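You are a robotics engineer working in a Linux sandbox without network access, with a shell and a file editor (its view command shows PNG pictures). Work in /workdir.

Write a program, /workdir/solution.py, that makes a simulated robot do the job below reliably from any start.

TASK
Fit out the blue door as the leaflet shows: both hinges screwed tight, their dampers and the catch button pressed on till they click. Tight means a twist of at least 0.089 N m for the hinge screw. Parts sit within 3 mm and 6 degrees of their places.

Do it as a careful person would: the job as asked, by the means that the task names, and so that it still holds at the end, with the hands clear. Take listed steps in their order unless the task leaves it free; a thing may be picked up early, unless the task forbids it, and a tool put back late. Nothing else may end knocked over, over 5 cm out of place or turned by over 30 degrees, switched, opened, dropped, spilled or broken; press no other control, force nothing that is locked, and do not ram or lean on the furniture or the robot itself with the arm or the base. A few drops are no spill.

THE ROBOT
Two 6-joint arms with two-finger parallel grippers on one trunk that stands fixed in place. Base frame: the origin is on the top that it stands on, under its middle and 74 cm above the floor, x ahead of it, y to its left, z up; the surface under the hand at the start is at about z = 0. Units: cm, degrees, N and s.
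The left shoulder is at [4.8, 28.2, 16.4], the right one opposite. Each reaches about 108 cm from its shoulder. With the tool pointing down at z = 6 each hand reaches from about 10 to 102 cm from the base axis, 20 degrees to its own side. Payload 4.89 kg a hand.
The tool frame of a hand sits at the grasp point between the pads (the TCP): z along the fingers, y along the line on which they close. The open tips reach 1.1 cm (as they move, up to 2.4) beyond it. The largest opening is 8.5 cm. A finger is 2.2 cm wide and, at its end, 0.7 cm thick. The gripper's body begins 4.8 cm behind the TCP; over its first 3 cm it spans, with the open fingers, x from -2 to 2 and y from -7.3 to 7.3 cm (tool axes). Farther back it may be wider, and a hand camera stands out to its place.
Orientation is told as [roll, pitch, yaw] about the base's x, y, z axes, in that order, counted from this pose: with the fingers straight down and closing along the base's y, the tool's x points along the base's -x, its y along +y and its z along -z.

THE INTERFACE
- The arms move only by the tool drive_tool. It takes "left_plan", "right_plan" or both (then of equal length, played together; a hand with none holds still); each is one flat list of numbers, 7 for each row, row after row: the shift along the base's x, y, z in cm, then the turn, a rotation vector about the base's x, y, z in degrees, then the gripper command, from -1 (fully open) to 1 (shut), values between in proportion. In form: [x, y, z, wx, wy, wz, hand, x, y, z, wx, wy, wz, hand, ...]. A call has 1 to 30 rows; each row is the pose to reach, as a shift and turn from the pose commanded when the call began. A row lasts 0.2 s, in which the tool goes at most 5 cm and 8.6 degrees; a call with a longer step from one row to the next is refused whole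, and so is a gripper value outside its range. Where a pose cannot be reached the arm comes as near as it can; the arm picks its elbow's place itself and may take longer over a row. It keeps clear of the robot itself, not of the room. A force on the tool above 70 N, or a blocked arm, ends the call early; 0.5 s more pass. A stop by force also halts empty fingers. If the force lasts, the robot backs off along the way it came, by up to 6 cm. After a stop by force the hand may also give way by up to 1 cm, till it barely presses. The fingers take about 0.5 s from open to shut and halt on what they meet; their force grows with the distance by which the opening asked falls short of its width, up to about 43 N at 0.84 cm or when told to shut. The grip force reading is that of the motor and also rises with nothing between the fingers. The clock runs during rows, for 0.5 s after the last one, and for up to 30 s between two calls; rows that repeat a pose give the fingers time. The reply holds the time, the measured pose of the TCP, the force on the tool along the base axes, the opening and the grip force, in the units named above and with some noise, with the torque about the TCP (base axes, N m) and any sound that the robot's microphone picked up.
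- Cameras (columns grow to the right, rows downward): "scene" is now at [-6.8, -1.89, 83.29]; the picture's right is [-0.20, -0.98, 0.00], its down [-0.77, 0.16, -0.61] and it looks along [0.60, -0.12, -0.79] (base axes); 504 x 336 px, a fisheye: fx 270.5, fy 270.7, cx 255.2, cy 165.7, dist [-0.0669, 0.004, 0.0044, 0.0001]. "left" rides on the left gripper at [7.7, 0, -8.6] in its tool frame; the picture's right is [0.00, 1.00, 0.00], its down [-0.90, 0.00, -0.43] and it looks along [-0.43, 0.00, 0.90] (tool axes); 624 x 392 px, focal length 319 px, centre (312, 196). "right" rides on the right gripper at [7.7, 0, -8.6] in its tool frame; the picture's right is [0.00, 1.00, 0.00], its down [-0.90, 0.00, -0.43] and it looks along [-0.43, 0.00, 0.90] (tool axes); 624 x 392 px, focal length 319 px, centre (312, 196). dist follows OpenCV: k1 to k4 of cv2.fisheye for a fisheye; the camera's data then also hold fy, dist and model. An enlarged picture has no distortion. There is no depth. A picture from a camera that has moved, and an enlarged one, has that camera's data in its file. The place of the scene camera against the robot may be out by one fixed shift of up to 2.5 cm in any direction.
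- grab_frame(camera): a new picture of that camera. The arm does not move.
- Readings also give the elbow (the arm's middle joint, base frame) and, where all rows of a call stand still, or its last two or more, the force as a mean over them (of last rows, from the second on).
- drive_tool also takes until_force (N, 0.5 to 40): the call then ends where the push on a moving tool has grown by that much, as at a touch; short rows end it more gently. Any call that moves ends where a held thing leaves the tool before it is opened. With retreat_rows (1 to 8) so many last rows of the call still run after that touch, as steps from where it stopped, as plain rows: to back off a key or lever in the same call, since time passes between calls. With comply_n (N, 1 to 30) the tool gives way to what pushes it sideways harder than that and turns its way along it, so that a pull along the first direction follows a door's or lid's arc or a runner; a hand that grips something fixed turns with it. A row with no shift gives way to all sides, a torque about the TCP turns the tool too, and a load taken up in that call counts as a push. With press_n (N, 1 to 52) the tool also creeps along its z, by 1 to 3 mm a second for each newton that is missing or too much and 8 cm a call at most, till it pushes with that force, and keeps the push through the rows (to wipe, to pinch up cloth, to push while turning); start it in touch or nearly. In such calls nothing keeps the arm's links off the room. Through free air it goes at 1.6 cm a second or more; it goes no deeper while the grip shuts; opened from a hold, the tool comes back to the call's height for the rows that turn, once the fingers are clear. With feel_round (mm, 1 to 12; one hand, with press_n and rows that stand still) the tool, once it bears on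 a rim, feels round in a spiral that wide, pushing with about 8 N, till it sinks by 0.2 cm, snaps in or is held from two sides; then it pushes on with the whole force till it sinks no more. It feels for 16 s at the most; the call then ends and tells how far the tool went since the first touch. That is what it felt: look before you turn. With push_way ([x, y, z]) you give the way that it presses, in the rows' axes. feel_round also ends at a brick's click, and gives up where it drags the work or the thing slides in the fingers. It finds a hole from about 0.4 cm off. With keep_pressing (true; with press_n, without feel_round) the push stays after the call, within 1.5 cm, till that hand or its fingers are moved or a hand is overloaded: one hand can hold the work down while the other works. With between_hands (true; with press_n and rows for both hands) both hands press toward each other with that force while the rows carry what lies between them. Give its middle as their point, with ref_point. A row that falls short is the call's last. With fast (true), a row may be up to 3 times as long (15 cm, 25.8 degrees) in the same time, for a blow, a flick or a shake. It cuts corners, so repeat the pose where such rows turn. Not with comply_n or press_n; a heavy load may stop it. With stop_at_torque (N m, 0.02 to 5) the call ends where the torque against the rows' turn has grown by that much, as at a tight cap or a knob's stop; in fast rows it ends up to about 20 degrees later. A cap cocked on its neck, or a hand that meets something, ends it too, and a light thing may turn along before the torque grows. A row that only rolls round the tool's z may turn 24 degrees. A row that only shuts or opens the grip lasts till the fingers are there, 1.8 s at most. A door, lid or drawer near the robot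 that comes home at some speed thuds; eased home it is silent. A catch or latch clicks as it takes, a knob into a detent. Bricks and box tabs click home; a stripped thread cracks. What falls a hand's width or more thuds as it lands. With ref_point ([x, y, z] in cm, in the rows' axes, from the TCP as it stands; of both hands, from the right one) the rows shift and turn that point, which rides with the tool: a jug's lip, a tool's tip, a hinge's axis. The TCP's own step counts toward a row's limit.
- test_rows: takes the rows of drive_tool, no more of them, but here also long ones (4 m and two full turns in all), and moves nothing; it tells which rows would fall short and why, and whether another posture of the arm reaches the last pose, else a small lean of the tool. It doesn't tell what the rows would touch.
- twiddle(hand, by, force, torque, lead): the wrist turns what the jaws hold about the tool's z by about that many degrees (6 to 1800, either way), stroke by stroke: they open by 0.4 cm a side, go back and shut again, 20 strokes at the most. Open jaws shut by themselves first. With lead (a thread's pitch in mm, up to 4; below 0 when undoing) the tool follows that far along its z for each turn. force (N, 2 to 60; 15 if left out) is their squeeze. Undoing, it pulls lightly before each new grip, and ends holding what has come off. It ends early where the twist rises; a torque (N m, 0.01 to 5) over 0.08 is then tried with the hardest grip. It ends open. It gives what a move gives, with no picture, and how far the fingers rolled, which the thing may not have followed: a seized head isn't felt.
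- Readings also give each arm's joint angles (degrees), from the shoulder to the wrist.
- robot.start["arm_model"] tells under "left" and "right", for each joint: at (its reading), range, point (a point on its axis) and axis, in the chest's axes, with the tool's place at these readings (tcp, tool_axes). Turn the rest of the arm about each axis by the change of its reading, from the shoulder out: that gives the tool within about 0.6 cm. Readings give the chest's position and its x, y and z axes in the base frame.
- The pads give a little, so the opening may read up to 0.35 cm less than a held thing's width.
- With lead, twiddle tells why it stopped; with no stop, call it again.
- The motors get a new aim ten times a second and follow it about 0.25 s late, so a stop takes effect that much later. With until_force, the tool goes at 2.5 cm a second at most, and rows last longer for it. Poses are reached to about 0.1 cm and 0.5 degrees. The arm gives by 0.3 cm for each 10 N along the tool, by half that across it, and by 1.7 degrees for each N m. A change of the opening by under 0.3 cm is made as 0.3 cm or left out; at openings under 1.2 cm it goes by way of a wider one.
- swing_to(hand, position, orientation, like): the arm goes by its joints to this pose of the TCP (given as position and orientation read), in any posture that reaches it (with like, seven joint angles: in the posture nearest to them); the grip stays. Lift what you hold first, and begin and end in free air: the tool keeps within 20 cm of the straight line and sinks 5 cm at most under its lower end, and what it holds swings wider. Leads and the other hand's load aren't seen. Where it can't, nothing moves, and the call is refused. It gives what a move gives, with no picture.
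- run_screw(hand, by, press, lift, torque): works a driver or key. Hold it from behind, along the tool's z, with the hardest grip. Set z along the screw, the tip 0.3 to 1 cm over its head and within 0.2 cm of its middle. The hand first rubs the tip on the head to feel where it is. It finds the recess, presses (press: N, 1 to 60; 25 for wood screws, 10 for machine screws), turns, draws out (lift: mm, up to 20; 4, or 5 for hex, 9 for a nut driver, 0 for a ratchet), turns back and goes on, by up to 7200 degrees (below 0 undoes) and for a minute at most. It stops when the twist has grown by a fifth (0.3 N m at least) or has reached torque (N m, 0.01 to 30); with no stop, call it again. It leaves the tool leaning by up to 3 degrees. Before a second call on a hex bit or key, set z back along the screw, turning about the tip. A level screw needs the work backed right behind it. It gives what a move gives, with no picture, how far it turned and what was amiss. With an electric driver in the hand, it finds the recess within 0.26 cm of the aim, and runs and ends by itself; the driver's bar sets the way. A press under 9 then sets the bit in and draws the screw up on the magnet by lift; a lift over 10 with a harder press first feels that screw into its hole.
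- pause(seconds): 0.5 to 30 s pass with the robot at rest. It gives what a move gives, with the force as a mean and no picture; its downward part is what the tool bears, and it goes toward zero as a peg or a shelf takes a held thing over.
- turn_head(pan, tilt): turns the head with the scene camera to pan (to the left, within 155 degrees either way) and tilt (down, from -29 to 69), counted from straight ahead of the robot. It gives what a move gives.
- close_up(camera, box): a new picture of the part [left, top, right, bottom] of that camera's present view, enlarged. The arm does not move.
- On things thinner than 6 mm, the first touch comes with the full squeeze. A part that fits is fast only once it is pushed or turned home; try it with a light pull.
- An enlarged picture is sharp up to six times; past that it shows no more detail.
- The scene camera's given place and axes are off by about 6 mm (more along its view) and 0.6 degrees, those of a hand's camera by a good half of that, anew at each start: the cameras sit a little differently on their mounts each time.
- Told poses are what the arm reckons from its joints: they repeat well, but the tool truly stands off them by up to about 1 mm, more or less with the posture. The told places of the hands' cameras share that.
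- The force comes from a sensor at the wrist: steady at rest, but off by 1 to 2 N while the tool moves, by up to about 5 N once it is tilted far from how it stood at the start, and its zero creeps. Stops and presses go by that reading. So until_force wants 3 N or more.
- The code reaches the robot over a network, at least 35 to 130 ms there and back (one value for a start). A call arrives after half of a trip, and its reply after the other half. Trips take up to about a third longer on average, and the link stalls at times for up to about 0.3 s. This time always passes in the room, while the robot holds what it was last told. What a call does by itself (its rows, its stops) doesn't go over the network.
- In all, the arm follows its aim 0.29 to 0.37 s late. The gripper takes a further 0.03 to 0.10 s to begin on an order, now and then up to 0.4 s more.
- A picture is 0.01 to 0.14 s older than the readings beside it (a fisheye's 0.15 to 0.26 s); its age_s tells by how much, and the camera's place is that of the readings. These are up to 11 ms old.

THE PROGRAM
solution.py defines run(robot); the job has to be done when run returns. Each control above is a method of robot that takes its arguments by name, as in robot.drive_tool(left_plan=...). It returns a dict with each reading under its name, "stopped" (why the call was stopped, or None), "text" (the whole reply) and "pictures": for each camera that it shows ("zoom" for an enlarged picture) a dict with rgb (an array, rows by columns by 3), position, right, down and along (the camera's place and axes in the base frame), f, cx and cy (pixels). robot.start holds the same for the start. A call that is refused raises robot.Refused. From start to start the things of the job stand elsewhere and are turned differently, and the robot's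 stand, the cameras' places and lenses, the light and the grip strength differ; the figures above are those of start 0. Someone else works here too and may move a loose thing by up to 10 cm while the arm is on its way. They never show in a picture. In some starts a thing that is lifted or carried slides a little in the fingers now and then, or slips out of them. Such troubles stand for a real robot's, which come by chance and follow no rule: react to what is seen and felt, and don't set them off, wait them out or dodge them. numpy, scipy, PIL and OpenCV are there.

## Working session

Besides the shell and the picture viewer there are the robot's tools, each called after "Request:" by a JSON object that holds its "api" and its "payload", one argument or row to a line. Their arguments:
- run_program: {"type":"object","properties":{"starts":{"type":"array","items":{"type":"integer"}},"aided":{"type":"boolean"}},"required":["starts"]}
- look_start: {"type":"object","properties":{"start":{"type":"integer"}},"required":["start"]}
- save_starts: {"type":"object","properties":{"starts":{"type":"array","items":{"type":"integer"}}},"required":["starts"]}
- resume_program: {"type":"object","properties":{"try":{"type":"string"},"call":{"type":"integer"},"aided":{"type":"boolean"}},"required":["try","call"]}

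Start 0 reads:
clock: 0.0
left_position: [56.68, 24.27, 32.85]
left_orientation: [0.0, 0.0, -0.1]
left_contact_force: [0.0, 0.0, 0.0]
left_torque: [0.0, 0.0, 0.0]
left_width: 8.52
left_finger_force: 0.1
left_joint angles: [4.8, 3.8, 0.0, 88.7, 92.5, 90.0, 4.8]
left_elbow: [8.82, 41.11, 58.81]
right_position: [55.21, -29.69, 33.01]
right_orientation: [0.0, 0.0, 0.0]
right_contact_force: [0.0, 0.0, 0.0]
right_torque: [0.0, 0.0, 0.0]
right_width: 8.52
right_finger_force: 0.0
right_joint angles: [-1.3, -0.3, 0.0, 92.8, 92.5, 90.0, -1.3]
right_elbow: [5.81, -41.31, 58.91]
chest position: [0.0, -0.0, 16.39]
chest axes: [[1.0, -0.0004, 0.0], [0.0004, 1.0, 0.0], [0.0, 0.0, 1.0]]
head pan, tilt: [-11.6, 52.1]
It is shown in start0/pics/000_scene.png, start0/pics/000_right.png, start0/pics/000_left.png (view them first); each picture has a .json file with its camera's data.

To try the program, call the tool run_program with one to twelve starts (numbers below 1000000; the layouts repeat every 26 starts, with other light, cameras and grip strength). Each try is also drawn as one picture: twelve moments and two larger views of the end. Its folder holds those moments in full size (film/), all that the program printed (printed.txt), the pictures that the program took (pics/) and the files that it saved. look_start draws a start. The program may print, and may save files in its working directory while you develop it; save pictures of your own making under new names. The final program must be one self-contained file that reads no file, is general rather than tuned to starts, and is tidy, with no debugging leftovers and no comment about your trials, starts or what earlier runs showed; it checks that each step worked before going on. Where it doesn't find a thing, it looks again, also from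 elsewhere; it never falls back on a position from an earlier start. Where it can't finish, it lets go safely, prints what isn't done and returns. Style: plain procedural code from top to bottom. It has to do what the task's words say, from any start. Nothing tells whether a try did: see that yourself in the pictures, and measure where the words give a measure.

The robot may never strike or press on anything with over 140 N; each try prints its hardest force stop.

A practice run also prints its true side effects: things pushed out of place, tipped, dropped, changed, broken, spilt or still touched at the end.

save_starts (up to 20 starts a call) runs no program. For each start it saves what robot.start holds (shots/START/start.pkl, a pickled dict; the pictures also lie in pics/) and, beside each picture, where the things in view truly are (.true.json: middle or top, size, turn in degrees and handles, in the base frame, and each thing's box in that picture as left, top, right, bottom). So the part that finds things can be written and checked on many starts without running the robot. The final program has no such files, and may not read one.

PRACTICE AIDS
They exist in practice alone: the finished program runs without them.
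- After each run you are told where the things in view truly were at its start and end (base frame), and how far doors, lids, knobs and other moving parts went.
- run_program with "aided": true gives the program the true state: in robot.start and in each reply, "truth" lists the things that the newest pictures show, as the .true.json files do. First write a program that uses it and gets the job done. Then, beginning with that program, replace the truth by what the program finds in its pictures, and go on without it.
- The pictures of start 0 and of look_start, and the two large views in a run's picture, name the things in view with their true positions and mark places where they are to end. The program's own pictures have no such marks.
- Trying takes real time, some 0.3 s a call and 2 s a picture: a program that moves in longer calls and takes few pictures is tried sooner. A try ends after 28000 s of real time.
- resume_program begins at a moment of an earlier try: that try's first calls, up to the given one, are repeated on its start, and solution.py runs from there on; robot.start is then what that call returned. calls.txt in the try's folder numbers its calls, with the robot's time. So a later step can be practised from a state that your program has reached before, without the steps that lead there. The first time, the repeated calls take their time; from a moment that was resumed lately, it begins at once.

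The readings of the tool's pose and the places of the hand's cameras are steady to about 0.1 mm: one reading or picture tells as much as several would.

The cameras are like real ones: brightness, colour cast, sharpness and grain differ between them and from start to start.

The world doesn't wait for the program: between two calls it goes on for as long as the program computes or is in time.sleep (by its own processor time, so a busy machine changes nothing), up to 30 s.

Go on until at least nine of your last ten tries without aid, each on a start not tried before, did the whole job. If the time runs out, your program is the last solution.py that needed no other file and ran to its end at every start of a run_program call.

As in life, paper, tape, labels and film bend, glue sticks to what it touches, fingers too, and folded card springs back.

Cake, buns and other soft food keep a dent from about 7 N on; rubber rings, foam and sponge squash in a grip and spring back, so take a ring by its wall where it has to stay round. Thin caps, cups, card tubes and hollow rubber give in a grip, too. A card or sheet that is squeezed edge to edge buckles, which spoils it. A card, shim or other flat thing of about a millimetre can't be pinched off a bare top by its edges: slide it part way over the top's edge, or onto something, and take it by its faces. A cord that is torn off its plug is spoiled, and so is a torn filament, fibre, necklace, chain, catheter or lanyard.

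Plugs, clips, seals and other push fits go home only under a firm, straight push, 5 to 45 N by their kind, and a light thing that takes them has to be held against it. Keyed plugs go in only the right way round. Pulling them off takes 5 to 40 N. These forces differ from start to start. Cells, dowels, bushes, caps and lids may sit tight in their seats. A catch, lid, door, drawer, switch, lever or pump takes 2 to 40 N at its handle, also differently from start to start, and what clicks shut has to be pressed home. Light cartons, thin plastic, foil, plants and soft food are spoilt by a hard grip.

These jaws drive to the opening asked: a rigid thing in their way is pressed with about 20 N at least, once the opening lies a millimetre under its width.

```bash
cd /workdir; ls -laR . | head -50; cat start0/pics/*.json; nproc; free -g; python3 -c "import cv2, scipy, numpy; print(cv2.__version__, scipy.__version__, numpy.__version__)"; pip list 2>/dev/null
```

```text
.:
total 16
drwxr-xr-x  4 agent agent 4096 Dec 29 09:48 .
drwxr-xr-x 22 root  root  4096 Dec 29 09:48 ..
drwxr-xr-x  2 agent agent 4096 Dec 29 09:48 pics
drwxr-xr-x  3 agent agent 4096 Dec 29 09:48 start0

./pics:
total 8
drwxr-xr-x 2 agent agent 4096 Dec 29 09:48 .
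drwxr-xr-x 4 agent agent 4096 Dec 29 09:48 ..

./start0:
total 12
drwxr-xr-x 3 agent agent 4096 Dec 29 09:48 .
drwxr-xr-x 4 agent agent 4096 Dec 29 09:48 ..
drwxr-xr-x 2 agent agent 4096 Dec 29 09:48 pics

./start0/pics:
total 956
drwxr-xr-x 2 agent agent   4096 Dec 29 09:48 .
drwxr-xr-x 3 agent agent   4096 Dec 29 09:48 ..
-rw-r--r-- 1 agent agent    192 Jan  1  1970 000_left.json
-rw-r--r-- 1 agent agent 341865 Jan  1  1970 000_left.png
-rw-r--r-- 1 agent agent    194 Jan  1  1970 000_right.json
-rw-r--r-- 1 agent agent 333141 Jan  1  1970 000_right.png
-rw-r--r-- 1 agent agent    270 Jan  1  1970 000_scene.json
-rw-r--r-- 1 agent agent 276417 Jan  1  1970 000_scene.png
{"position": [49.06, 24.23, 41.47], "right": [0.0021, 1.0, 0.0012], "down": [0.9036, -0.0025, 0.4284], "along": [0.4284, 0.0002, -0.9036], "f": 319.4, "cx": 312.0, "cy": 196.0, "age_s": 0.031}{"position": [47.33, -29.71, 41.68], "right": [0.0016, 1.0, 0.0002], "down": [0.9033, -0.0016, 0.4291], "along": [0.4291, -0.0005, -0.9033], "f": 319.4, "cx": 312.0, "cy": 196.0, "age_s": 0.047}{"position": [-6.8, -1.89, 83.29], "right": [-0.2016, -0.9795, 0.0], "down": [-0.7733, 0.1592, -0.6137], "along": [0.6011, -0.1237, -0.7895], "f": 270.5, "cx": 255.2, "cy": 165.7, "fy": 270.7, "dist": [-0.0669, 0.004, 0.0044, 0.0001], "model": "fisheye", "age_s": 0.231}2
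               total        used        free      shared  buff/cache   available
Mem:               3           0           3           0           0           3
Swap:              0           0           0
4.12.0 1.16.1 2.3.5
```

View /workdir/start0/pics/000_scene.png

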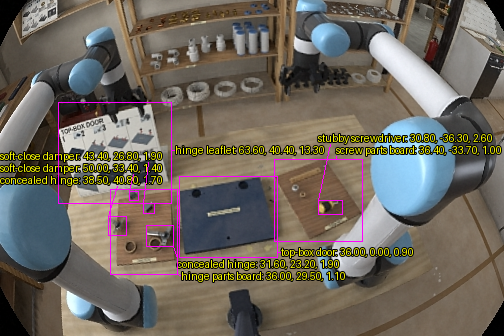

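View /workdir/start0/pics/000_right.png

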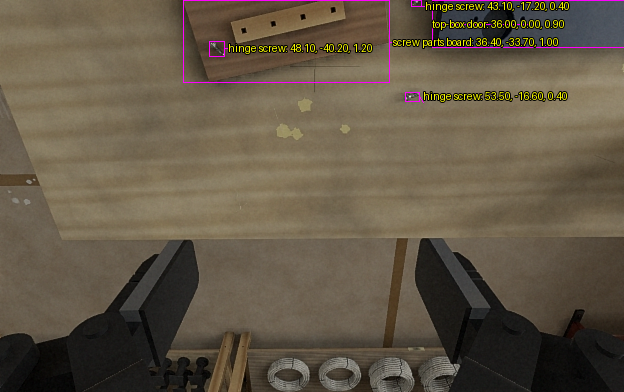

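View /workdir/start0/pics/000_left.png

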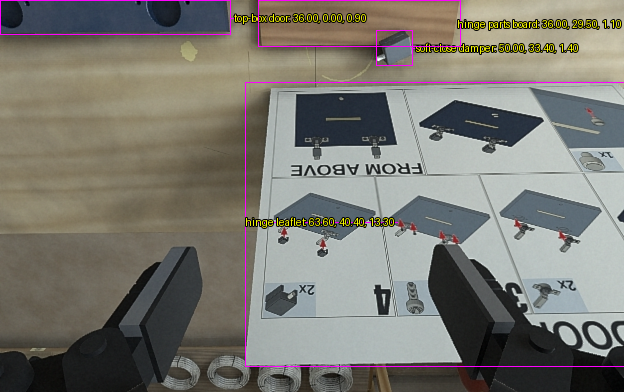

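Request:
{"api": "save_starts", "payload": {
  "starts": [0,1,2,3,4,5,6,7,8,9,10,11,12]
}}

```text
shots/0: start.pkl, pics/000_scene.true.json, pics/000_right.true.json, pics/000_left.true.json
shots/1: start.pkl, pics/000_scene.true.json, pics/000_right.true.json, pics/000_left.true.json
shots/2: start.pkl, pics/000_scene.true.json, pics/000_right.true.json, pics/000_left.true.json
shots/3: start.pkl, pics/000_scene.true.json, pics/000_right.true.json, pics/000_left.true.json
shots/4: start.pkl, pics/000_scene.true.json, pics/000_right.true.json, pics/000_left.true.json
shots/5: start.pkl, pics/000_scene.true.json, pics/000_right.true.json, pics/000_left.true.json
shots/6: start.pkl, pics/000_scene.true.json, pics/000_right.true.json, pics/000_left.true.json
shots/7: start.pkl, pics/000_scene.true.json, pics/000_right.true.json, pics/000_left.true.json
shots/8: start.pkl, pics/000_scene.true.json, pics/000_right.true.json, pics/000_left.true.json
shots/9: start.pkl, pics/000_scene.true.json, pics/000_right.true.json, pics/000_left.true.json
shots/10: start.pkl, pics/000_scene.true.json, pics/000_right.true.json, pics/000_left.true.json
shots/11: start.pkl, pics/000_scene.true.json, pics/000_right.true.json, pics/000_left.true.json
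shots/12: start.pkl, pics/000_scene.true.json, pics/000_right.true.json, pics/000_left.true.json
```

```bash
cd /workdir; ls -la shots/0 shots/0/pics; cat shots/0/pics/*.true.json; python3 -c "
import pickle,pprint
s=pickle.load(open('shots/0/start.pkl','rb'))
for k,v in s.items():
    if k=='pictures':
        for c,p in v.items(): print(c,{a:(b if a!='rgb' else b.shape) for a,b in p.items()})
    else: print(k,':',v)
"
```

```text
shots/0:
total 1948
drwxr-xr-x  3 agent agent    4096 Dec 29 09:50 .
drwxr-xr-x 15 agent agent    4096 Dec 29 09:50 ..
drwxr-xr-x  2 agent agent    4096 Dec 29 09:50 pics
-rw-r--r--  1 agent agent 1980464 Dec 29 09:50 start.pkl

shots/0/pics:
total 980
drwxr-xr-x 2 agent agent   4096 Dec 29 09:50 .
drwxr-xr-x 3 agent agent   4096 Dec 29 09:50 ..
-rw-r--r-- 1 agent agent    192 Jan  1  1970 000_left.json
-rw-r--r-- 1 agent agent 349257 Jan  1  1970 000_left.png
-rw-r--r-- 1 agent agent   1790 Jan  1  1970 000_left.true.json
-rw-r--r-- 1 agent agent    194 Jan  1  1970 000_right.json
-rw-r--r-- 1 agent agent 347364 Jan  1  1970 000_right.png
-rw-r--r-- 1 agent agent   1817 Jan  1  1970 000_right.true.json
-rw-r--r-- 1 agent agent    270 Jan  1  1970 000_scene.json
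-rw-r--r-- 1 agent agent 269695 Jan  1  1970 000_scene.png
-rw-r--r-- 1 agent agent   1945 Jan  1  1970 000_scene.true.json
{"time_s": 0.0, "things": [{"name": "top-box door", "centre": [36.0, 0.0, 0.9], "size": [29.8, 24.0, 1.8], "yaw": -90.0, "tilt": 0, "foot_top_z": [0.0, 1.8], "box": [0, 0, 230, 34]}, {"name": "concealed hinge", "centre": [38.5, 40.8, 1.7], "size": [7.1, 8.9, 2.8], "yaw": -39.0, "tilt": 27, "foot_top_z": [-1.6, 5.0]}, {"name": "concealed hinge", "centre": [31.6, 23.2, 1.9], "size": [7.1, 8.9, 2.8], "yaw": -20.0, "tilt": 18, "foot_top_z": [-1.0, 4.8]}, {"name": "hinge screw", "centre": [43.1, -17.2, 0.4], "size": [0.9, 0.9, 1.7], "yaw": 114.0, "tilt": 78, "foot_top_z": [-0.3, 1.0]}, {"name": "hinge screw", "centre": [53.5, -16.6, 0.4], "size": [0.9, 0.9, 1.7], "yaw": 103.0, "tilt": 78, "foot_top_z": [-0.3, 1.0]}, {"name": "hinge screw", "centre": [48.1, -40.2, 1.2], "size": [0.9, 0.9, 1.7], "yaw": -12.0, "tilt": 79, "foot_top_z": [0.5, 2.0]}, {"name": "soft-close damper", "centre": [50.0, 33.4, 1.4], "size": [2.3, 3.9, 1.9], "yaw": 24.0, "tilt": 26, "foot_top_z": [0.0, 2.7], "box": [376, 30, 412, 65]}, {"name": "soft-close damper", "centre": [43.4, 26.8, 1.9], "size": [2.3, 3.9, 1.9], "yaw": 38.0, "tilt": 0, "foot_top_z": [0.9, 2.8]}, {"name": "hinge leaflet", "centre": [63.6, 40.4, 13.3], "size": [42.0, 19.3, 26.5], "yaw": -89.0, "tilt": 0, "foot_top_z": [0.0, 26.5], "box": [245, 82, 624, 366]}, {"name": "screw parts board", "centre": [36.4, -33.7, 1.0], "size": [22.0, 27.0, 2.0], "yaw": -79.0, "tilt": 0, "foot_top_z": [0.0, 2.0]}, {"name": "hinge parts board", "centre": [36.0, 29.5, 1.1], "size": [22.0, 27.0, 2.1], "yaw": -90.0, "tilt": 0, "foot_top_z": [0.0, 2.1], "box": [258, 0, 460, 46]}, {"name": "stubby screwdriver", "centre": [30.8, -36.3, 2.6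], "size": [9.5, 3.6, 3.3], "yaw": -79.0, "tilt": 0, "foot_top_z": [0.9, 4.2], "handles": [[30.3, -33.8, 2.5]]}]}{"time_s": 0.0, "things": [{"name": "top-box door", "centre": [36.0, 0.0, 0.9], "size": [29.8, 24.0, 1.8], "yaw": -90.0, "tilt": 0, "foot_top_z": [0.0, 1.8], "box": [432, 0, 624, 47]}, {"name": "concealed hinge", "centre": [38.5, 40.8, 1.7], "size": [7.1, 8.9, 2.8], "yaw": -39.0, "tilt": 27, "foot_top_z": [-1.6, 5.0]}, {"name": "concealed hinge", "centre": [31.6, 23.2, 1.9], "size": [7.1, 8.9, 2.8], "yaw": -20.0, "tilt": 18, "foot_top_z": [-1.0, 4.8]}, {"name": "hinge screw", "centre": [43.1, -17.2, 0.4], "size": [0.9, 0.9, 1.7], "yaw": 114.0, "tilt": 78, "foot_top_z": [-0.3, 1.0], "box": [411, 0, 421, 6]}, {"name": "hinge screw", "centre": [53.5, -16.6, 0.4], "size": [0.9, 0.9, 1.7], "yaw": 103.0, "tilt": 78, "foot_top_z": [-0.3, 1.0], "box": [405, 92, 419, 101]}, {"name": "hinge screw", "centre": [48.1, -40.2, 1.2], "size": [0.9, 0.9, 1.7], "yaw": -12.0, "tilt": 79, "foot_top_z": [0.5, 2.0], "box": [209, 41, 224, 56]}, {"name": "soft-close damper", "centre": [50.0, 33.4, 1.4], "size": [2.3, 3.9, 1.9], "yaw": 24.0, "tilt": 26, "foot_top_z": [0.0, 2.7]}, {"name": "soft-close damper", "centre": [43.4, 26.8, 1.9], "size": [2.3, 3.9, 1.9], "yaw": 38.0, "tilt": 0, "foot_top_z": [0.9, 2.8]}, {"name": "hinge leaflet", "centre": [63.6, 40.4, 13.3], "size": [42.0, 19.3, 26.5], "yaw": -89.0, "tilt": 0, "foot_top_z": [0.0, 26.5]}, {"name": "screw parts board", "centre": [36.4, -33.7, 1.0], "size": [22.0, 27.0, 2.0], "yaw": -79.0, "tilt": 0, "foot_top_z": [0.0, 2.0], "box": [183, 0, 389, 82]}, {"name": "hinge parts board", "centre": [36.0, 29.5, 1.1], "size": [22.0, 27.0, 2.1], "yaw": -90.0, "tilt": 0, "foot_top_z": [0.0, 2.1]}, {"name": "stubby screwdriver", "centre": [30.8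, -36.3, 2.6], "size": [9.5, 3.6, 3.3], "yaw": -79.0, "tilt": 0, "foot_top_z": [0.9, 4.2], "handles": [[30.3, -33.8, 2.5]]}]}{"time_s": 0.0, "things": [{"name": "top-box door", "centre": [36.0, 0.0, 0.9], "size": [29.8, 24.0, 1.8], "yaw": -90.0, "tilt": 0, "foot_top_z": [0.0, 1.8], "box": [179, 176, 277, 257]}, {"name": "concealed hinge", "centre": [38.5, 40.8, 1.7], "size": [7.1, 8.9, 2.8], "yaw": -39.0, "tilt": 27, "foot_top_z": [-1.6, 5.0], "box": [108, 216, 126, 235]}, {"name": "concealed hinge", "centre": [31.6, 23.2, 1.9], "size": [7.1, 8.9, 2.8], "yaw": -20.0, "tilt": 18, "foot_top_z": [-1.0, 4.8], "box": [146, 225, 173, 246]}, {"name": "hinge screw", "centre": [43.1, -17.2, 0.4], "size": [0.9, 0.9, 1.7], "yaw": 114.0, "tilt": 78, "foot_top_z": [-0.3, 1.0]}, {"name": "hinge screw", "centre": [53.5, -16.6, 0.4], "size": [0.9, 0.9, 1.7], "yaw": 103.0, "tilt": 78, "foot_top_z": [-0.3, 1.0]}, {"name": "hinge screw", "centre": [48.1, -40.2, 1.2], "size": [0.9, 0.9, 1.7], "yaw": -12.0, "tilt": 79, "foot_top_z": [0.5, 2.0]}, {"name": "soft-close damper", "centre": [50.0, 33.4, 1.4], "size": [2.3, 3.9, 1.9], "yaw": 24.0, "tilt": 26, "foot_top_z": [0.0, 2.7], "box": [129, 191, 138, 200]}, {"name": "soft-close damper", "centre": [43.4, 26.8, 1.9], "size": [2.3, 3.9, 1.9], "yaw": 38.0, "tilt": 0, "foot_top_z": [0.9, 2.8], "box": [143, 203, 154, 213]}, {"name": "hinge leaflet", "centre": [63.6, 40.4, 13.3], "size": [42.0, 19.3, 26.5], "yaw": -89.0, "tilt": 0, "foot_top_z": [0.0, 26.5], "box": [58, 102, 171, 203]}, {"name": "screw parts board", "centre": [36.4, -33.7, 1.0], "size": [22.0, 27.0, 2.0], "yaw": -79.0, "tilt": 0, "foot_top_z": [0.0, 2.0], "box": [274, 159, 362, 241]}, {"name": "hinge parts board", "centre": [36.0, 29.5, 1.1], "size": [22.0, 27.0, 2.1], "yaw": -90.0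, "tilt": 0, "foot_top_z": [0.0, 2.1], "box": [110, 189, 177, 274]}, {"name": "stubby screwdriver", "centre": [30.8, -36.3, 2.6], "size": [9.5, 3.6, 3.3], "yaw": -79.0, "tilt": 0, "foot_top_z": [0.9, 4.2], "handles": [[30.3, -33.8, 2.5]], "box": [318, 200, 342, 214]}]}stopped : None
text : clock: 0.0
left_position: [56.68, 24.27, 32.85]
left_orientation: [0.0, 0.0, -0.1]
left_contact_force: [0.0, 0.0, 0.0]
left_torque: [0.0, 0.0, 0.0]
left_width: 8.52
left_finger_force: 0.1
left_joint angles: [4.8, 3.8, 0.0, 88.7, 92.5, 90.0, 4.8]
left_elbow: [8.82, 41.11, 58.81]
right_position: [55.21, -29.69, 33.01]
right_orientation: [0.0, 0.0, 0.0]
right_contact_force: [0.0, 0.0, 0.0]
right_torque: [0.0, 0.0, 0.0]
right_width: 8.52
right_finger_force: 0.0
right_joint angles: [-1.3, -0.3, 0.0, 92.8, 92.5, 90.0, -1.3]
right_elbow: [5.81, -41.31, 58.91]
chest position: [0.0, -0.0, 16.39]
chest axes: [[1.0, -0.0004, 0.0], [0.0004, 1.0, 0.0], [0.0, 0.0, 1.0]]
head pan, tilt: [-11.6, 52.1]
clock : 0.0
left_position : [56.68, 24.27, 32.85]
left_orientation : [0.0, 0.0, -0.1]
left_contact_force : [0.0, 0.0, 0.0]
left_torque : [0.0, 0.0, 0.0]
left_width : 8.52
left_finger_force : 0.1
left_joint angles : [4.8, 3.8, 0.0, 88.7, 92.5, 90.0, 4.8]
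left_elbow : [8.82, 41.11, 58.81]
right_position : [55.21, -29.69, 33.01]
right_orientation : [0.0, 0.0, 0.0]
right_contact_force : [0.0, 0.0, 0.0]
right_torque : [0.0, 0.0, 0.0]
right_width : 8.52
right_finger_force : 0.0
right_joint angles : [-1.3, -0.3, 0.0, 92.8, 92.5, 90.0, -1.3]
right_elbow : [5.81, -41.31, 58.91]
chest position : [0.0, -0.0, 16.39]
chest axes : [[1.0, -0.0004, 0.0], [0.0004, 1.0, 0.0], [0.0, 0.0, 1.0]]
head pan, tilt : [-11.6, 52.1]
scene {'position': array([-6.8 , -1.89, 83.29]), 'right': array([-0.2016, -0.9795,  0.    ]), 'down': array([-0.7733,  0.1592, -0.6137]), 'along': array([ 0.6011, -0.1237, -0.7895]), 'f': 270.5, 'cx': 255.2, 'cy': 165.7, 'fy': 270.7, 'dist': array([-0.0669,  0.004 ,  0.0044,  0.0001]), 'model': 'fisheye', 'age_s': 0.231, 'rgb': (336, 504, 3)}
right {'position': array([ 47.33, -29.71,  41.68]), 'right': array([1.6e-03, 1.0e+00, 2.0e-04]), 'down': array([ 0.9033, -0.0016,  0.4291]), 'along': array([ 4.291e-01, -5.000e-04, -9.033e-01]), 'f': 319.4, 'cx': 312.0, 'cy': 196.0, 'age_s': 0.047, 'rgb': (392, 624, 3)}
left {'position': array([49.06, 24.23, 41.47]), 'right': array([0.0021, 1.    , 0.0012]), 'down': array([ 0.9036, -0.0025,  0.4284]), 'along': array([ 4.284e-01,  2.000e-04, -9.036e-01]), 'f': 319.4, 'cx': 312.0, 'cy': 196.0, 'age_s': 0.031, 'rgb': (392, 624, 3)}
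arm_model : {'left': {'at': [4.83, 3.81, 0.0, 88.73, 92.5, 90.05, 4.78], 'range': [[-170.0, 170.0], [-95.0, 112.0], [0.0, 0.0], [2.0, 164.0], [-66.0, 273.0], [-170.0, 170.0], [-175.0, 175.0]], 'point': [[6.0, 42.0, 0.0], [4.84, 28.25, 0.0], [4.84, 28.25, 0.0], [8.75, 41.06, 42.41], [47.78, 37.77, 40.67], [46.71, 25.11, 40.67], [56.67, 24.28, 30.67]], 'axis': [[0.0, 0.0, -1.0], [0.0842, 0.9964, 0.0], [0.0, 0.0, 0.0], [0.0842, 0.9964, 0.0], [-0.0842, -0.9964, 0.0], [0.9964, -0.0842, -0.0007], [0.0006, -0.0009, 1.0]], 'slides': [False, False, False, False, False, False, False], 'tcp': [56.66, 24.29, 16.46], 'tool_axes': [[-1.0, 0.0008, 0.0006], [0.0008, 1.0, 0.0009], [-0.0006, 0.0009, -1.0]]}, 'right': {'at': [-1.26, -0.3, 0.0, 92.78, 92.49, 90.0, -1.25], 'range': [[-170.0, 170.0], [-95.0, 112.0], [0.0, 0.0], [2.0, 164.0], [-66.0, 273.0], [-170.0, 170.0], [-175.0, 175.0]], 'point': [[6.0, -42.0, 0.0], [6.3, -28.2, 0.0], [6.3, -28.2, 0.0], [5.79, -41.3, 42.5], [44.94, -42.16, 40.81], [45.22, -29.46, 40.81], [55.22, -29.68, 30.81]], 'axis': [[0.0, 0.0, 1.0], [0.022, 0.9998, 0.0], [0.0, 0.0, 0.0], [0.022, 0.9998, 0.0], [-0.022, -0.9998, 0.0], [-0.9998, 0.022, -0.0002], [0.0002, 0.0, -1.0]], 'slides': [False, False, False, False, False, False, False], 'tcp': [55.23, -29.68, 16.61], 'tool_axes': [[-1.0, 0.0002, -0.0002], [0.0002, 1.0, 0.0], [0.0002, 0.0, -1.0]]}}
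```

Request:
{"api": "save_starts", "payload": {
  "starts": [13,14,15,16,17,18,19,20,21,22,23,24,25]
}}

```text
shots/13: start.pkl, pics/000_scene.true.json, pics/000_right.true.json, pics/000_left.true.json
shots/14: start.pkl, pics/000_scene.true.json, pics/000_right.true.json, pics/000_left.true.json
shots/15: start.pkl, pics/000_scene.true.json, pics/000_right.true.json, pics/000_left.true.json
shots/16: start.pkl, pics/000_scene.true.json, pics/000_right.true.json, pics/000_left.true.json
shots/17: start.pkl, pics/000_scene.true.json, pics/000_right.true.json, pics/000_left.true.json
shots/18: start.pkl, pics/000_scene.true.json, pics/000_right.true.json, pics/000_left.true.json
shots/19: start.pkl, pics/000_scene.true.json, pics/000_right.true.json, pics/000_left.true.json
shots/20: start.pkl, pics/000_scene.true.json, pics/000_right.true.json, pics/000_left.true.json
shots/21: start.pkl, pics/000_scene.true.json, pics/000_right.true.json, pics/000_left.true.json
shots/22: start.pkl, pics/000_scene.true.json, pics/000_right.true.json, pics/000_left.true.json
shots/23: start.pkl, pics/000_scene.true.json, pics/000_right.true.json, pics/000_left.true.json
shots/24: start.pkl, pics/000_scene.true.json, pics/000_right.true.json, pics/000_left.true.json
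shots/25: start.pkl, pics/000_scene.true.json, pics/000_right.true.json, pics/000_left.true.json
```

```bash
cd /workdir; python3 -c "
import json,glob
for s in range(26):
    t=json.load(open(f'shots/{s}/pics/000_scene.true.json'))
    print('--',s)
    for th in t['things']:
        print('   ',th['name'],th['centre'],th['size'],th['yaw'],th['tilt'], th.get('handles',''))
" | head -190
python3 -c "
import cv2,numpy as np
for k in range(0,26,9):
    ims=[cv2.imread(f'/workdir/shots/{s}/pics/000_scene.png') for s in range(k,min(26,k+9))]
    while len(ims)<9: ims.append(ims[0]*0)
    cv2.imwrite(f'/tmp/m{k}.png',np.vstack([np.hstack(ims[i:i+3]) for i in (0,3,6)]))
"
```

```text
-- 0
    top-box door [36.0, 0.0, 0.9] [29.8, 24.0, 1.8] -90.0 0 
    concealed hinge [38.5, 40.8, 1.7] [7.1, 8.9, 2.8] -39.0 27 
    concealed hinge [31.6, 23.2, 1.9] [7.1, 8.9, 2.8] -20.0 18 
    hinge screw [43.1, -17.2, 0.4] [0.9, 0.9, 1.7] 114.0 78 
    hinge screw [53.5, -16.6, 0.4] [0.9, 0.9, 1.7] 103.0 78 
    hinge screw [48.1, -40.2, 1.2] [0.9, 0.9, 1.7] -12.0 79 
    soft-close damper [50.0, 33.4, 1.4] [2.3, 3.9, 1.9] 24.0 26 
    soft-close damper [43.4, 26.8, 1.9] [2.3, 3.9, 1.9] 38.0 0 
    hinge leaflet [63.6, 40.4, 13.3] [42.0, 19.3, 26.5] -89.0 0 
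    screw parts board [36.4, -33.7, 1.0] [22.0, 27.0, 2.0] -79.0 0 
    hinge parts board [36.0, 29.5, 1.1] [22.0, 27.0, 2.1] -90.0 0 
    stubby screwdriver [30.8, -36.3, 2.6] [9.5, 3.6, 3.3] -79.0 0 [[30.3, -33.8, 2.5]]
-- 1
    top-box door [36.5, -6.8, 0.9] [29.8, 24.0, 1.8] -90.0 0 
    concealed hinge [21.4, 30.2, 1.7] [7.1, 8.9, 2.8] 41.0 27 
    concealed hinge [28.0, 17.0, 1.9] [7.1, 8.9, 2.8] 78.0 18 
    hinge screw [43.7, -24.2, 1.2] [0.9, 0.9, 1.7] 156.0 79 
    hinge screw [45.0, -32.8, 1.8] [0.9, 0.9, 1.7] -90.0 0 
    hinge screw [52.8, -19.7, 0.3] [0.9, 0.9, 1.7] -6.0 79 
    hinge screw [42.7, -40.3, 1.2] [0.9, 0.9, 1.7] -105.0 79 
    soft-close damper [40.8, 24.3, 1.9] [2.3, 3.9, 1.9] -73.0 0 
    soft-close damper [39.5, 16.9, 1.9] [2.3, 3.9, 1.9] 111.0 0 
    catch button [42.2, -30.4, 1.9] [2.0, 2.0, 1.9] -177.0 0 
    screw parts board [36.0, -34.5, 1.0] [22.0, 27.0, 2.0] -90.0 0 
    stubby screwdriver [30.0, -36.0, 2.6] [9.5, 3.6, 3.3] -90.0 0 [[30.0, -33.4, 2.5]]
    hinge leaflet [62.7, 30.4, 13.3] [42.0, 19.3, 26.5] -89.0 0 
    hinge parts board [33.9, 25.4, 1.1] [22.0, 27.0, 2.1] -93.0 0 
-- 2
    top-box door [31.9, -4.3, 0.9] [29.8, 24.0, 1.8] -92.0 0 
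    concealed hinge [25.8, 30.7, 2.2] [7.1, 8.9, 2.8] -102.0 7 
    concealed hinge [31.4, 20.1, 2.4] [7.1, 8.9, 2.8] -90.0 0 
    hinge screw [60.6, -29.3, 0.3] [0.9, 0.9, 1.7] -57.0 79 
    soft-close damper [51.0, 20.0, 1.2] [2.3, 3.9, 1.9] 148.0 90 
    soft-close damper [39.9, 15.4, 1.9] [2.3, 3.9, 1.9] 123.0 0 
    catch button [45.2, -31.1, 1.0] [2.0, 2.0, 1.9] 172.0 0 
    hinge leaflet [63.0, 36.0, 13.3] [42.0, 19.3, 26.5] -90.0 0 
    screw parts board [32.3, -38.9, 1.0] [22.0, 27.0, 2.0] -109.0 0 
    hinge parts board [36.1, 25.0, 1.1] [22.0, 27.0, 2.1] -90.0 0 
    stubby screwdriver [26.1, -38.4, 2.6] [9.5, 3.6, 3.3] -109.0 0 [[26.9, -35.9, 2.5]]
-- 3
    top-box door [31.0, 0.0, 0.9] [29.8, 24.0, 1.8] -90.0 0 
    concealed hinge [38.2, 43.4, 1.2] [7.1, 8.9, 2.8] 46.0 24 
    concealed hinge [25.5, 21.9, 2.2] [7.1, 8.9, 2.8] 74.0 7 
    soft-close damper [34.6, 30.3, 1.9] [2.3, 3.9, 1.9] -142.0 0 
    soft-close damper [36.0, 17.4, 1.4] [2.3, 3.9, 1.9] 90.0 26 
    hinge leaflet [56.1, 38.5, 13.3] [42.0, 19.3, 26.5] -91.0 0 
    screw parts board [31.0, -29.5, 1.0] [22.0, 27.0, 2.0] -90.0 0 
    hinge parts board [31.0, 29.5, 1.1] [22.0, 27.0, 2.1] -90.0 0 
    stubby screwdriver [25.0, -31.0, 2.6] [9.5, 3.6, 3.3] -90.0 0 [[25.0, -28.4, 2.5]]
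-- 4
    top-box door [28.6, -0.1, 0.9] [29.8, 24.0, 1.8] -91.0 0 
    concealed hinge [26.6, 41.8, 1.2] [7.1, 8.9, 2.8] 84.0 28 
    concealed hinge [24.1, 21.8, 2.1] [7.1, 8.9, 2.8] -72.0 12 
    hinge screw [43.8, -20.2, 1.2] [0.9, 0.9, 1.7] -13.0 79 
    soft-close damper [39.8, 30.2, 1.9] [2.3, 3.9, 1.9] 50.0 0 
    soft-close damper [35.2, 23.6, 1.9] [2.3, 3.9, 1.9] -13.0 0 
    hinge leaflet [57.9, 41.4, 13.3] [42.0, 19.3, 26.5] -90.0 0 
    screw parts board [31.0, -29.5, 1.0] [22.0, 27.0, 2.0] -90.0 0 
    stubby screwdriver [25.0, -31.0, 2.6] [9.5, 3.6, 3.3] -90.0 0 [[25.0, -28.4, 2.5]]
    hinge parts board [31.5, 29.1, 1.1] [22.0, 27.0, 2.1] -90.0 0 
-- 5
    top-box door [36.0, 5.0, 0.9] [29.8, 24.0, 1.8] -90.0 0 
    concealed hinge [28.4, 45.8, 1.7] [7.1, 8.9, 2.8] -70.0 27 
    concealed hinge [31.2, 27.5, 1.9] [7.1, 8.9, 2.8] -35.0 18 
    hinge screw [52.9, -22.6, 0.3] [0.9, 0.9, 1.7] 12.0 79 
    soft-close damper [43.5, 35.7, 1.9] [2.3, 3.9, 1.9] 123.0 0 
    soft-close damper [45.3, 25.4, 1.9] [2.3, 3.9, 1.9] 17.0 0 
    hinge leaflet [61.7, 44.2, 13.3] [42.0, 19.3, 26.5] -88.0 0 
    hinge parts board [36.0, 34.5, 1.1] [22.0, 27.0, 2.1] -90.0 0 
    screw parts board [36.0, -24.5, 1.0] [22.0, 27.0, 2.0] -90.0 0 
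    stubby screwdriver [30.0, -26.0, 2.6] [9.5, 3.6, 3.3] -90.0 0 [[30.0, -23.4, 2.5]]
-- 6
    top-box door [36.0, -5.0, 0.9] [29.8, 24.0, 1.8] -90.0 0 
    concealed hinge [19.4, 29.6, 1.2] [7.1, 8.9, 2.8] 120.0 22 
    concealed hinge [30.3, 15.9, 1.9] [7.1, 8.9, 2.8] 101.0 18 
    soft-close damper [49.1, 28.2, 1.9] [2.3, 3.9, 1.9] 85.0 0 
    soft-close damper [39.5, 17.2, 1.9] [2.3, 3.9, 1.9] 76.0 0 
    hinge leaflet [63.0, 36.0, 13.3] [42.0, 19.3, 26.5] -90.0 0 
    screw parts board [36.6, -35.6, 1.0] [22.0, 27.0, 2.0] -93.0 0 
    hinge parts board [36.0, 24.5, 1.1] [22.0, 27.0, 2.1] -90.0 0 
    stubby screwdriver [30.5, -36.8, 2.6] [9.5, 3.6, 3.3] -93.0 0 [[30.7, -34.2, 2.5]]
-- 7
    top-box door [31.0, 0.0, 0.9] [29.8, 24.0, 1.8] -90.0 0 
    concealed hinge [26.5, 36.1, 2.1] [7.1, 8.9, 2.8] 100.0 12 
    concealed hinge [25.2, 26.3, 2.4] [7.1, 8.9, 2.8] -93.0 0 
    soft-close damper [42.7, 32.7, 1.9] [2.3, 3.9, 1.9] 160.0 0 
    soft-close damper [29.1, 19.4, 1.4] [2.3, 3.9, 1.9] -93.0 26 
    hinge leaflet [55.8, 41.5, 13.3] [42.0, 19.3, 26.5] -90.0 0 
    hinge parts board [30.2, 30.8, 1.1] [22.0, 27.0, 2.1] -93.0 0 
    screw parts board [31.0, -29.5, 1.0] [22.0, 27.0, 2.0] -90.0 0 
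-- 8
    top-box door [36.0, 0.0, 0.9] [29.8, 24.0, 1.8] -90.0 0 
    concealed hinge [19.4, 35.2, 1.2] [7.1, 8.9, 2.8] 112.0 22 
    concealed hinge [30.5, 22.0, 1.9] [7.1, 8.9, 2.8] 126.0 18 
    soft-close damper [48.9, 18.1, 1.4] [2.3, 3.9, 1.9] -77.0 26 
    soft-close damper [41.7, 19.6, 1.9] [2.3, 3.9, 1.9] -65.0 0 
    hinge parts board [35.8, 29.7, 1.1] [22.0, 27.0, 2.1] -93.0 0 
    hinge leaflet [63.1, 43.7, 13.3] [42.0, 19.3, 26.5] -90.0 0 
    screw parts board [36.0, -29.5, 1.0] [22.0, 27.0, 2.0] -90.0 0 
-- 9
    top-box door [28.2, -0.4, 0.9] [29.8, 24.0, 1.8] -93.0 0 
    concealed hinge [37.4, 39.2, 1.9] [7.1, 8.9, 2.8] -105.0 18 
    concealed hinge [26.6, 23.4, 2.1] [7.1, 8.9, 2.8] 81.0 9 
    hinge screw [57.5, -26.3, 0.3] [0.9, 0.9, 1.7] 101.0 79 
    soft-close damper [41.6, 30.9, 1.9] [2.3, 3.9, 1.9] -44.0 0 
    soft-close damper [35.2, 27.2, 1.9] [2.3, 3.9, 1.9] -25.0 0 
    hinge leaflet [56.5, 42.0, 13.3] [42.0, 19.3, 26.5] -90.0 0 
    hinge parts board [30.1, 29.3, 1.1] [22.0, 27.0, 2.1] -93.0 0 
-- 10
    top-box door [34.6, -5.9, 0.9] [29.8, 24.0, 1.8] -87.0 0 
    concealed hinge [32.2, 38.6, 1.2] [7.1, 8.9, 2.8] 15.0 21 
    concealed hinge [30.4, 17.1, 2.0] [7.1, 8.9, 2.8] 28.0 13 
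    hinge screw [54.6, -19.9, 0.3] [0.9, 0.9, 1.7] 66.0 79 
    soft-close damper [38.9, 26.8, 1.9] [2.3, 3.9, 1.9] -143.0 0 
    soft-close damper [40.0, 18.1, 1.9] [2.3, 3.9, 1.9] 48.0 0 
    hinge leaflet [61.4, 32.8, 13.3] [42.0, 19.3, 26.5] -88.0 0 
    screw parts board [36.0, -34.5, 1.0] [22.0, 27.0, 2.0] -90.0 0 
    stubby screwdriver [30.0, -36.0, 2.6] [9.5, 3.6, 3.3] -90.0 0 [[30.0, -33.4, 2.5]]
    hinge parts board [36.0, 24.5, 1.1] [22.0, 27.0, 2.1] -90.0 0 
-- 11
    top-box door [33.2, -0.8, 0.9] [29.8, 24.0, 1.8] -94.0 0 
    concealed hinge [28.1, 39.5, 1.9] [7.1, 8.9, 2.8] 72.0 18 
    concealed hinge [26.1, 25.3, 2.2] [7.1, 8.9, 2.8] 40.0 7 
    soft-close damper [51.3, 15.6, 1.0] [2.3, 3.9, 1.9] -65.0 0 
    soft-close damper [38.2, 26.9, 1.9] [2.3, 3.9, 1.9] -91.0 0 
    hinge leaflet [63.0, 43.1, 13.3] [42.0, 19.3, 26.5] -92.0 0 
    hinge parts board [31.2, 31.8, 1.1] [22.0, 27.0, 2.1] -91.0 0 
    screw parts board [36.0, -29.5, 1.0] [22.0, 27.0, 2.0] -90.0 0 
-- 12
    top-box door [31.0, 0.0, 0.9] [29.8, 24.0, 1.8] -90.0 0 
    concealed hinge [27.6, 37.3, 1.9] [7.1, 8.9, 2.8] 44.0 18 
    concealed hinge [34.2, 23.8, 1.9] [7.1, 8.9, 2.8] 118.0 18 
    hinge screw [50.9, -28.0, 0.3] [0.9, 0.9, 1.7] -39.0 79 
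    soft-close damper [44.8, 31.4, 1.4] [2.3, 3.9, 1.9] -7.0 26 
    soft-close damper [23.1, 17.7, 1.0] [2.3, 3.9, 1.9] -87.0 0 
    hinge leaflet [58.0, 39.8, 13.3] [42.0, 19.3, 26.5] -92.0 0 
    hinge parts board [30.7, 30.7, 1.1] [22.0, 27.0, 2.1] -88.0 0 
-- 13
    top-box door [31.2, 9.9, 0.9] [29.8, 24.0, 1.8] -91.0 0 
    concealed hinge [24.6, 32.6, 2.0] [7.1, 8.9, 2.8] 40.0 13 
    hinge screw [54.8, -4.0, 0.3] [0.9, 0.9, 1.7] 24.0 79 
    soft-close damper [42.7, 35.2, 1.9] [2.3, 3.9, 1.9] 20.0 0 
    soft-close damper [35.3, 31.9, 1.9] [2.3, 3.9, 1.9] 64.0 0 
    hinge leaflet [58.3, 52.6, 13.3] [42.0, 19.3, 26.5] -89.0 0 
    hinge parts board [30.2, 39.0, 1.1] [22.0, 27.0, 2.1] -95.0 0 
    screw parts board [31.0, -19.5, 1.0] [22.0, 27.0, 2.0] -90.0 0 
    stubby screwdriver [25.0, -21.0, 2.6] [9.5, 3.6, 3.3] -90.0 0 [[25.0, -18.4, 2.5]]
-- 14
    top-box door [36.1, 5.5, 0.9] [29.8, 24.0, 1.8] -88.0 0 
    concealed hinge [27.6, 47.9, 1.2] [7.1, 8.9, 2.8] -44.0 25 
    concealed hinge [30.5, 29.6, 2.4] [7.1, 8.9, 2.8] -83.0 0 
    soft-close damper [38.5, 36.7, 1.9] [2.3, 3.9, 1.9] -76.0 0 
    soft-close damper [45.3, 26.5, 1.9] [2.3, 3.9, 1.9] 180.0 0 
    hinge leaflet [61.3, 41.4, 13.3] [42.0, 19.3, 26.5] -88.0 0 
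    hinge parts board [34.7, 35.0, 1.1] [22.0, 27.0, 2.1] -83.0 0 
    screw parts board [36.0, -24.5, 1.0] [22.0, 27.0, 2.0] -90.0 0 
-- 15
    top-box door [31.0, 0.0, 0.9] [29.8, 24.0, 1.8] -90.0 0 
    concealed hinge [26.5, 37.5, 2.2] [7.1, 8.9, 2.8] 114.0 7 
    concealed hinge [25.6, 27.5, 2.4] [7.1, 8.9, 2.8] -92.0 0 
    hinge screw [55.4, -19.7, 0.3] [0.9, 0.9, 1.7] 169.0 79 
    soft-close damper [35.5, 33.3, 1.9] [2.3, 3.9, 1.9] -78.0 0 
    soft-close damper [35.6, 20.5, 1.8] [2.3, 3.9, 1.9] 146.0 24 
    hinge leaflet [57.1, 43.9, 13.3] [42.0, 19.3, 26.5] -87.0 0 
    screw parts board [31.3, -31.0, 1.0] [22.0, 27.0, 2.0] -91.0 0 
    stubby screwdriver [25.3, -32.4, 2.6] [9.5, 3.6, 3.3] -91.0 0 [[25.3, -29.8, 2.5]]
    hinge parts board [30.6, 32.1, 1.1] [22.0, 27.0, 2.1] -92.0 0 
-- 16
    top-box door [30.8, -6.0, 0.9] [29.8, 24.0, 1.8] -92.0 0 
    concealed hinge [29.6, 34.4, 1.2] [7.1, 8.9, 2.8] 148.0 10 
    concealed hinge [24.5, 17.3, 1.9] [7.1, 8.9, 2.8] -40.0 18 
    hinge screw [45.0, -26.6, 0.8] [0.9, 0.9, 1.7] -43.0 117 
    soft-close damper [42.5, 21.9, 1.9] [2.3, 3.9, 1.9] -36.0 0 
    soft-close damper [37.2, 13.6, 1.9] [2.3, 3.9, 1.9] -133.0 0 
    hinge leaflet [56.4, 34.3, 13.3] [42.0, 19.3, 26.5] -92.0 0 
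    screw parts board [31.0, -34.5, 1.0] [22.0, 27.0, 2.0] -90.0 0 
    stubby screwdriver [25.0, -36.0, 2.6] [9.5, 3.6, 3.3] -90.0 0 [[25.0, -33.4, 2.5]]
-- 17
    top-box door [33.0, 5.7, 0.9] [29.8, 24.0, 1.8] -91.0 0 
    concealed hinge [38.1, 47.0, 1.2] [7.1, 8.9, 2.8] -91.0 24 
    concealed hinge [31.3, 33.5, 1.9] [7.1, 8.9, 2.8] -94.0 18 
    hinge screw [50.0, -18.5, 0.3] [0.9, 0.9, 1.7] -36.0 79 
    soft-close damper [48.5, 25.7, 1.9] [2.3, 3.9, 1.9] -165.0 0 
    soft-close damper [39.2, 23.7, 1.4] [2.3, 3.9, 1.9] 98.0 26 
    hinge leaflet [62.1, 48.7, 13.3] [42.0, 19.3, 26.5] -89.0 0 
    hinge parts board [36.0, 34.5, 1.1] [22.0, 27.0, 2.1] -90.0 0 
    screw parts board [35.6, -26.0, 1.0] [22.0, 27.0, 2.0] -90.0 0 
    stubby screwdriver [29.6, -27.5, 2.6] [9.5, 3.6, 3.3] -90.0 0 [[29.6, -24.9, 2.5]]
-- 18Exception ignored on flushing sys.stdout:
BrokenPipeError: [Errno 32] Broken pipe
```

View /tmp/m0.png

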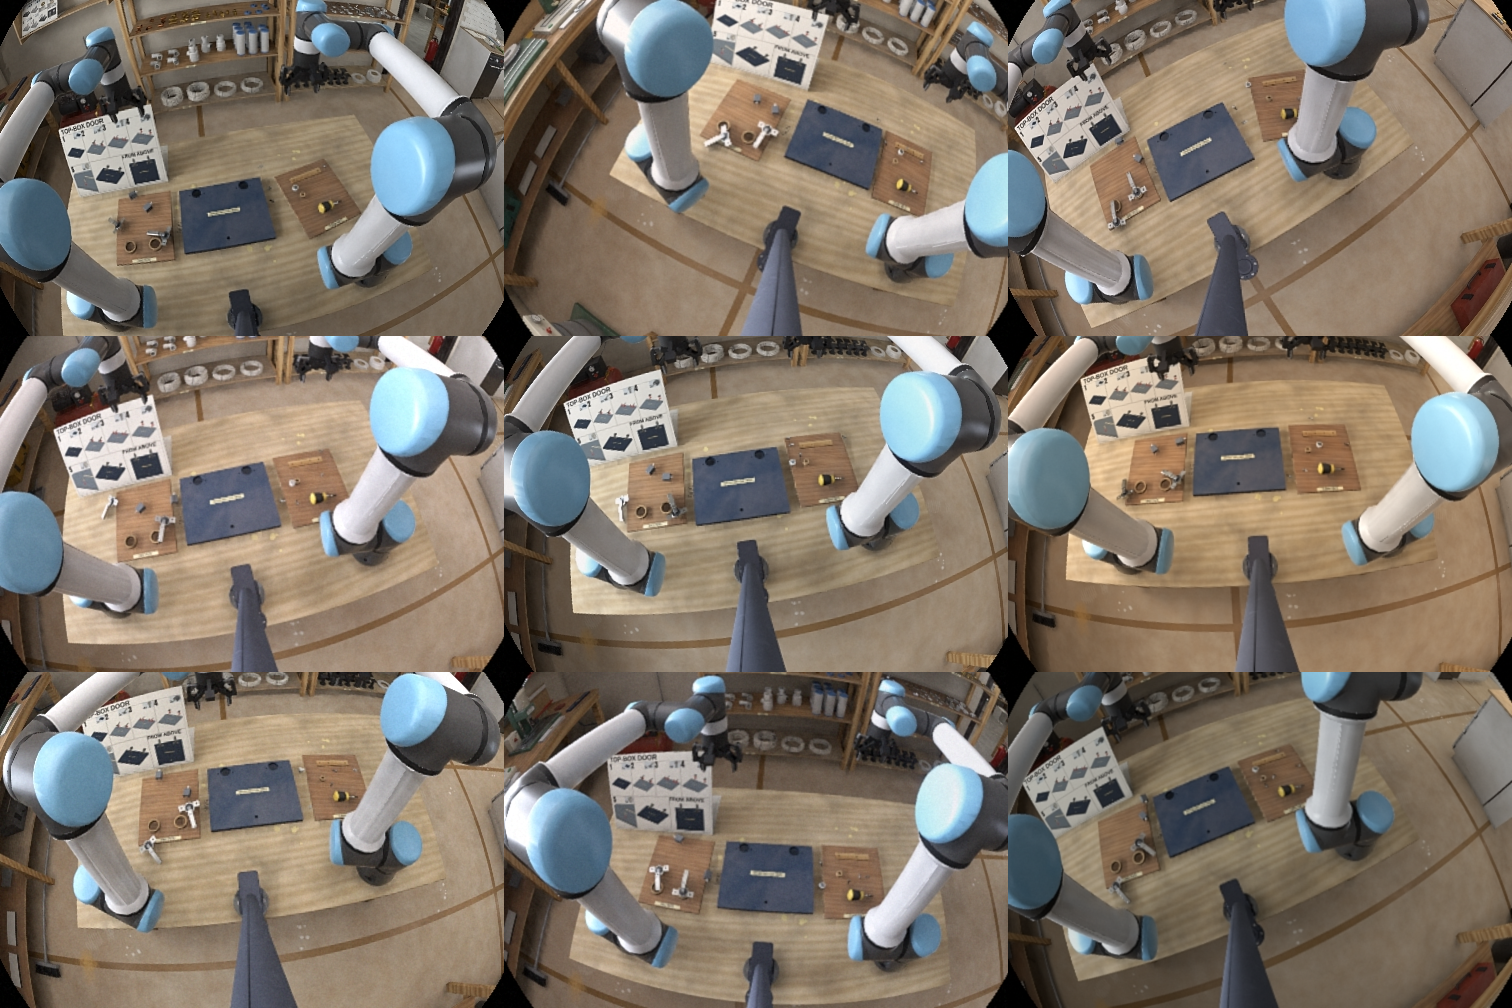

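```bash
cd /workdir; cat > solution.py <<'EOF'
import numpy as np, cv2, json, pickle, time
from scipy.spatial.transform import Rotation as Rot
R0=np.diag([-1.,1.,-1.])
def rpy2R(o): return Rot.from_euler('xyz',o,degrees=True).as_matrix()@R0
def run(robot):
    st={'r':robot.start}
    print([a for a in dir(robot) if not a.startswith('_')])
    print(json.dumps(robot.start.get('truth'),default=str))
    def go(h,p,o,g=-1):
        r=st['r']; p0=np.array(r[h+'_position']); Ra=rpy2R(r[h+'_orientation']); Rb=rpy2R(o)
        d=np.array(p)-p0; w=Rot.from_matrix(Rb@Ra.T).as_rotvec(degrees=True)
        n=int(max(np.linalg.norm(d)/4,np.linalg.norm(w)/7))+1
        rows=[]
        for i in range(1,n+1): rows+=list(d*i/n)+list(w*i/n)+[g]
        r=robot.drive_tool(**{h+'_plan':[float(x) for x in rows]}); st['r']=r
        print(r['text'], list(r['pictures']))
    def shot(h,name,box=None):
        r=robot.grab_frame(camera=h) if box is None else robot.close_up(camera=h,box=box)
        for k,p in r['pictures'].items():
            print(name,k,{a:(b if a!='rgb' else b.shape) for a,b in p.items()})
            cv2.imwrite(name+'.png',p['rgb'][...,::-1])
        return r
    r=shot('scene','leaf_scene',[55,95,175,205]); print(r['text'])
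    go('left',[44,40,30],[0,-15,0])
    shot('left','leaf1')
    shot('left','leaf1a',[100,60,330,260])
    shot('left','leaf1b',[300,60,530,260])
    go('left',[34,30,18],[0,25,0])
    shot('left','lboard')
    go('right',[38,-28,22],[0,25,0])
    shot('right','rboard')
    go('right',[36,-2,22],[0,25,0])
    shot('right','door')
    print(json.dumps(st['r'].get('truth'),default=str))
EOF
```

```text
(no output)
```

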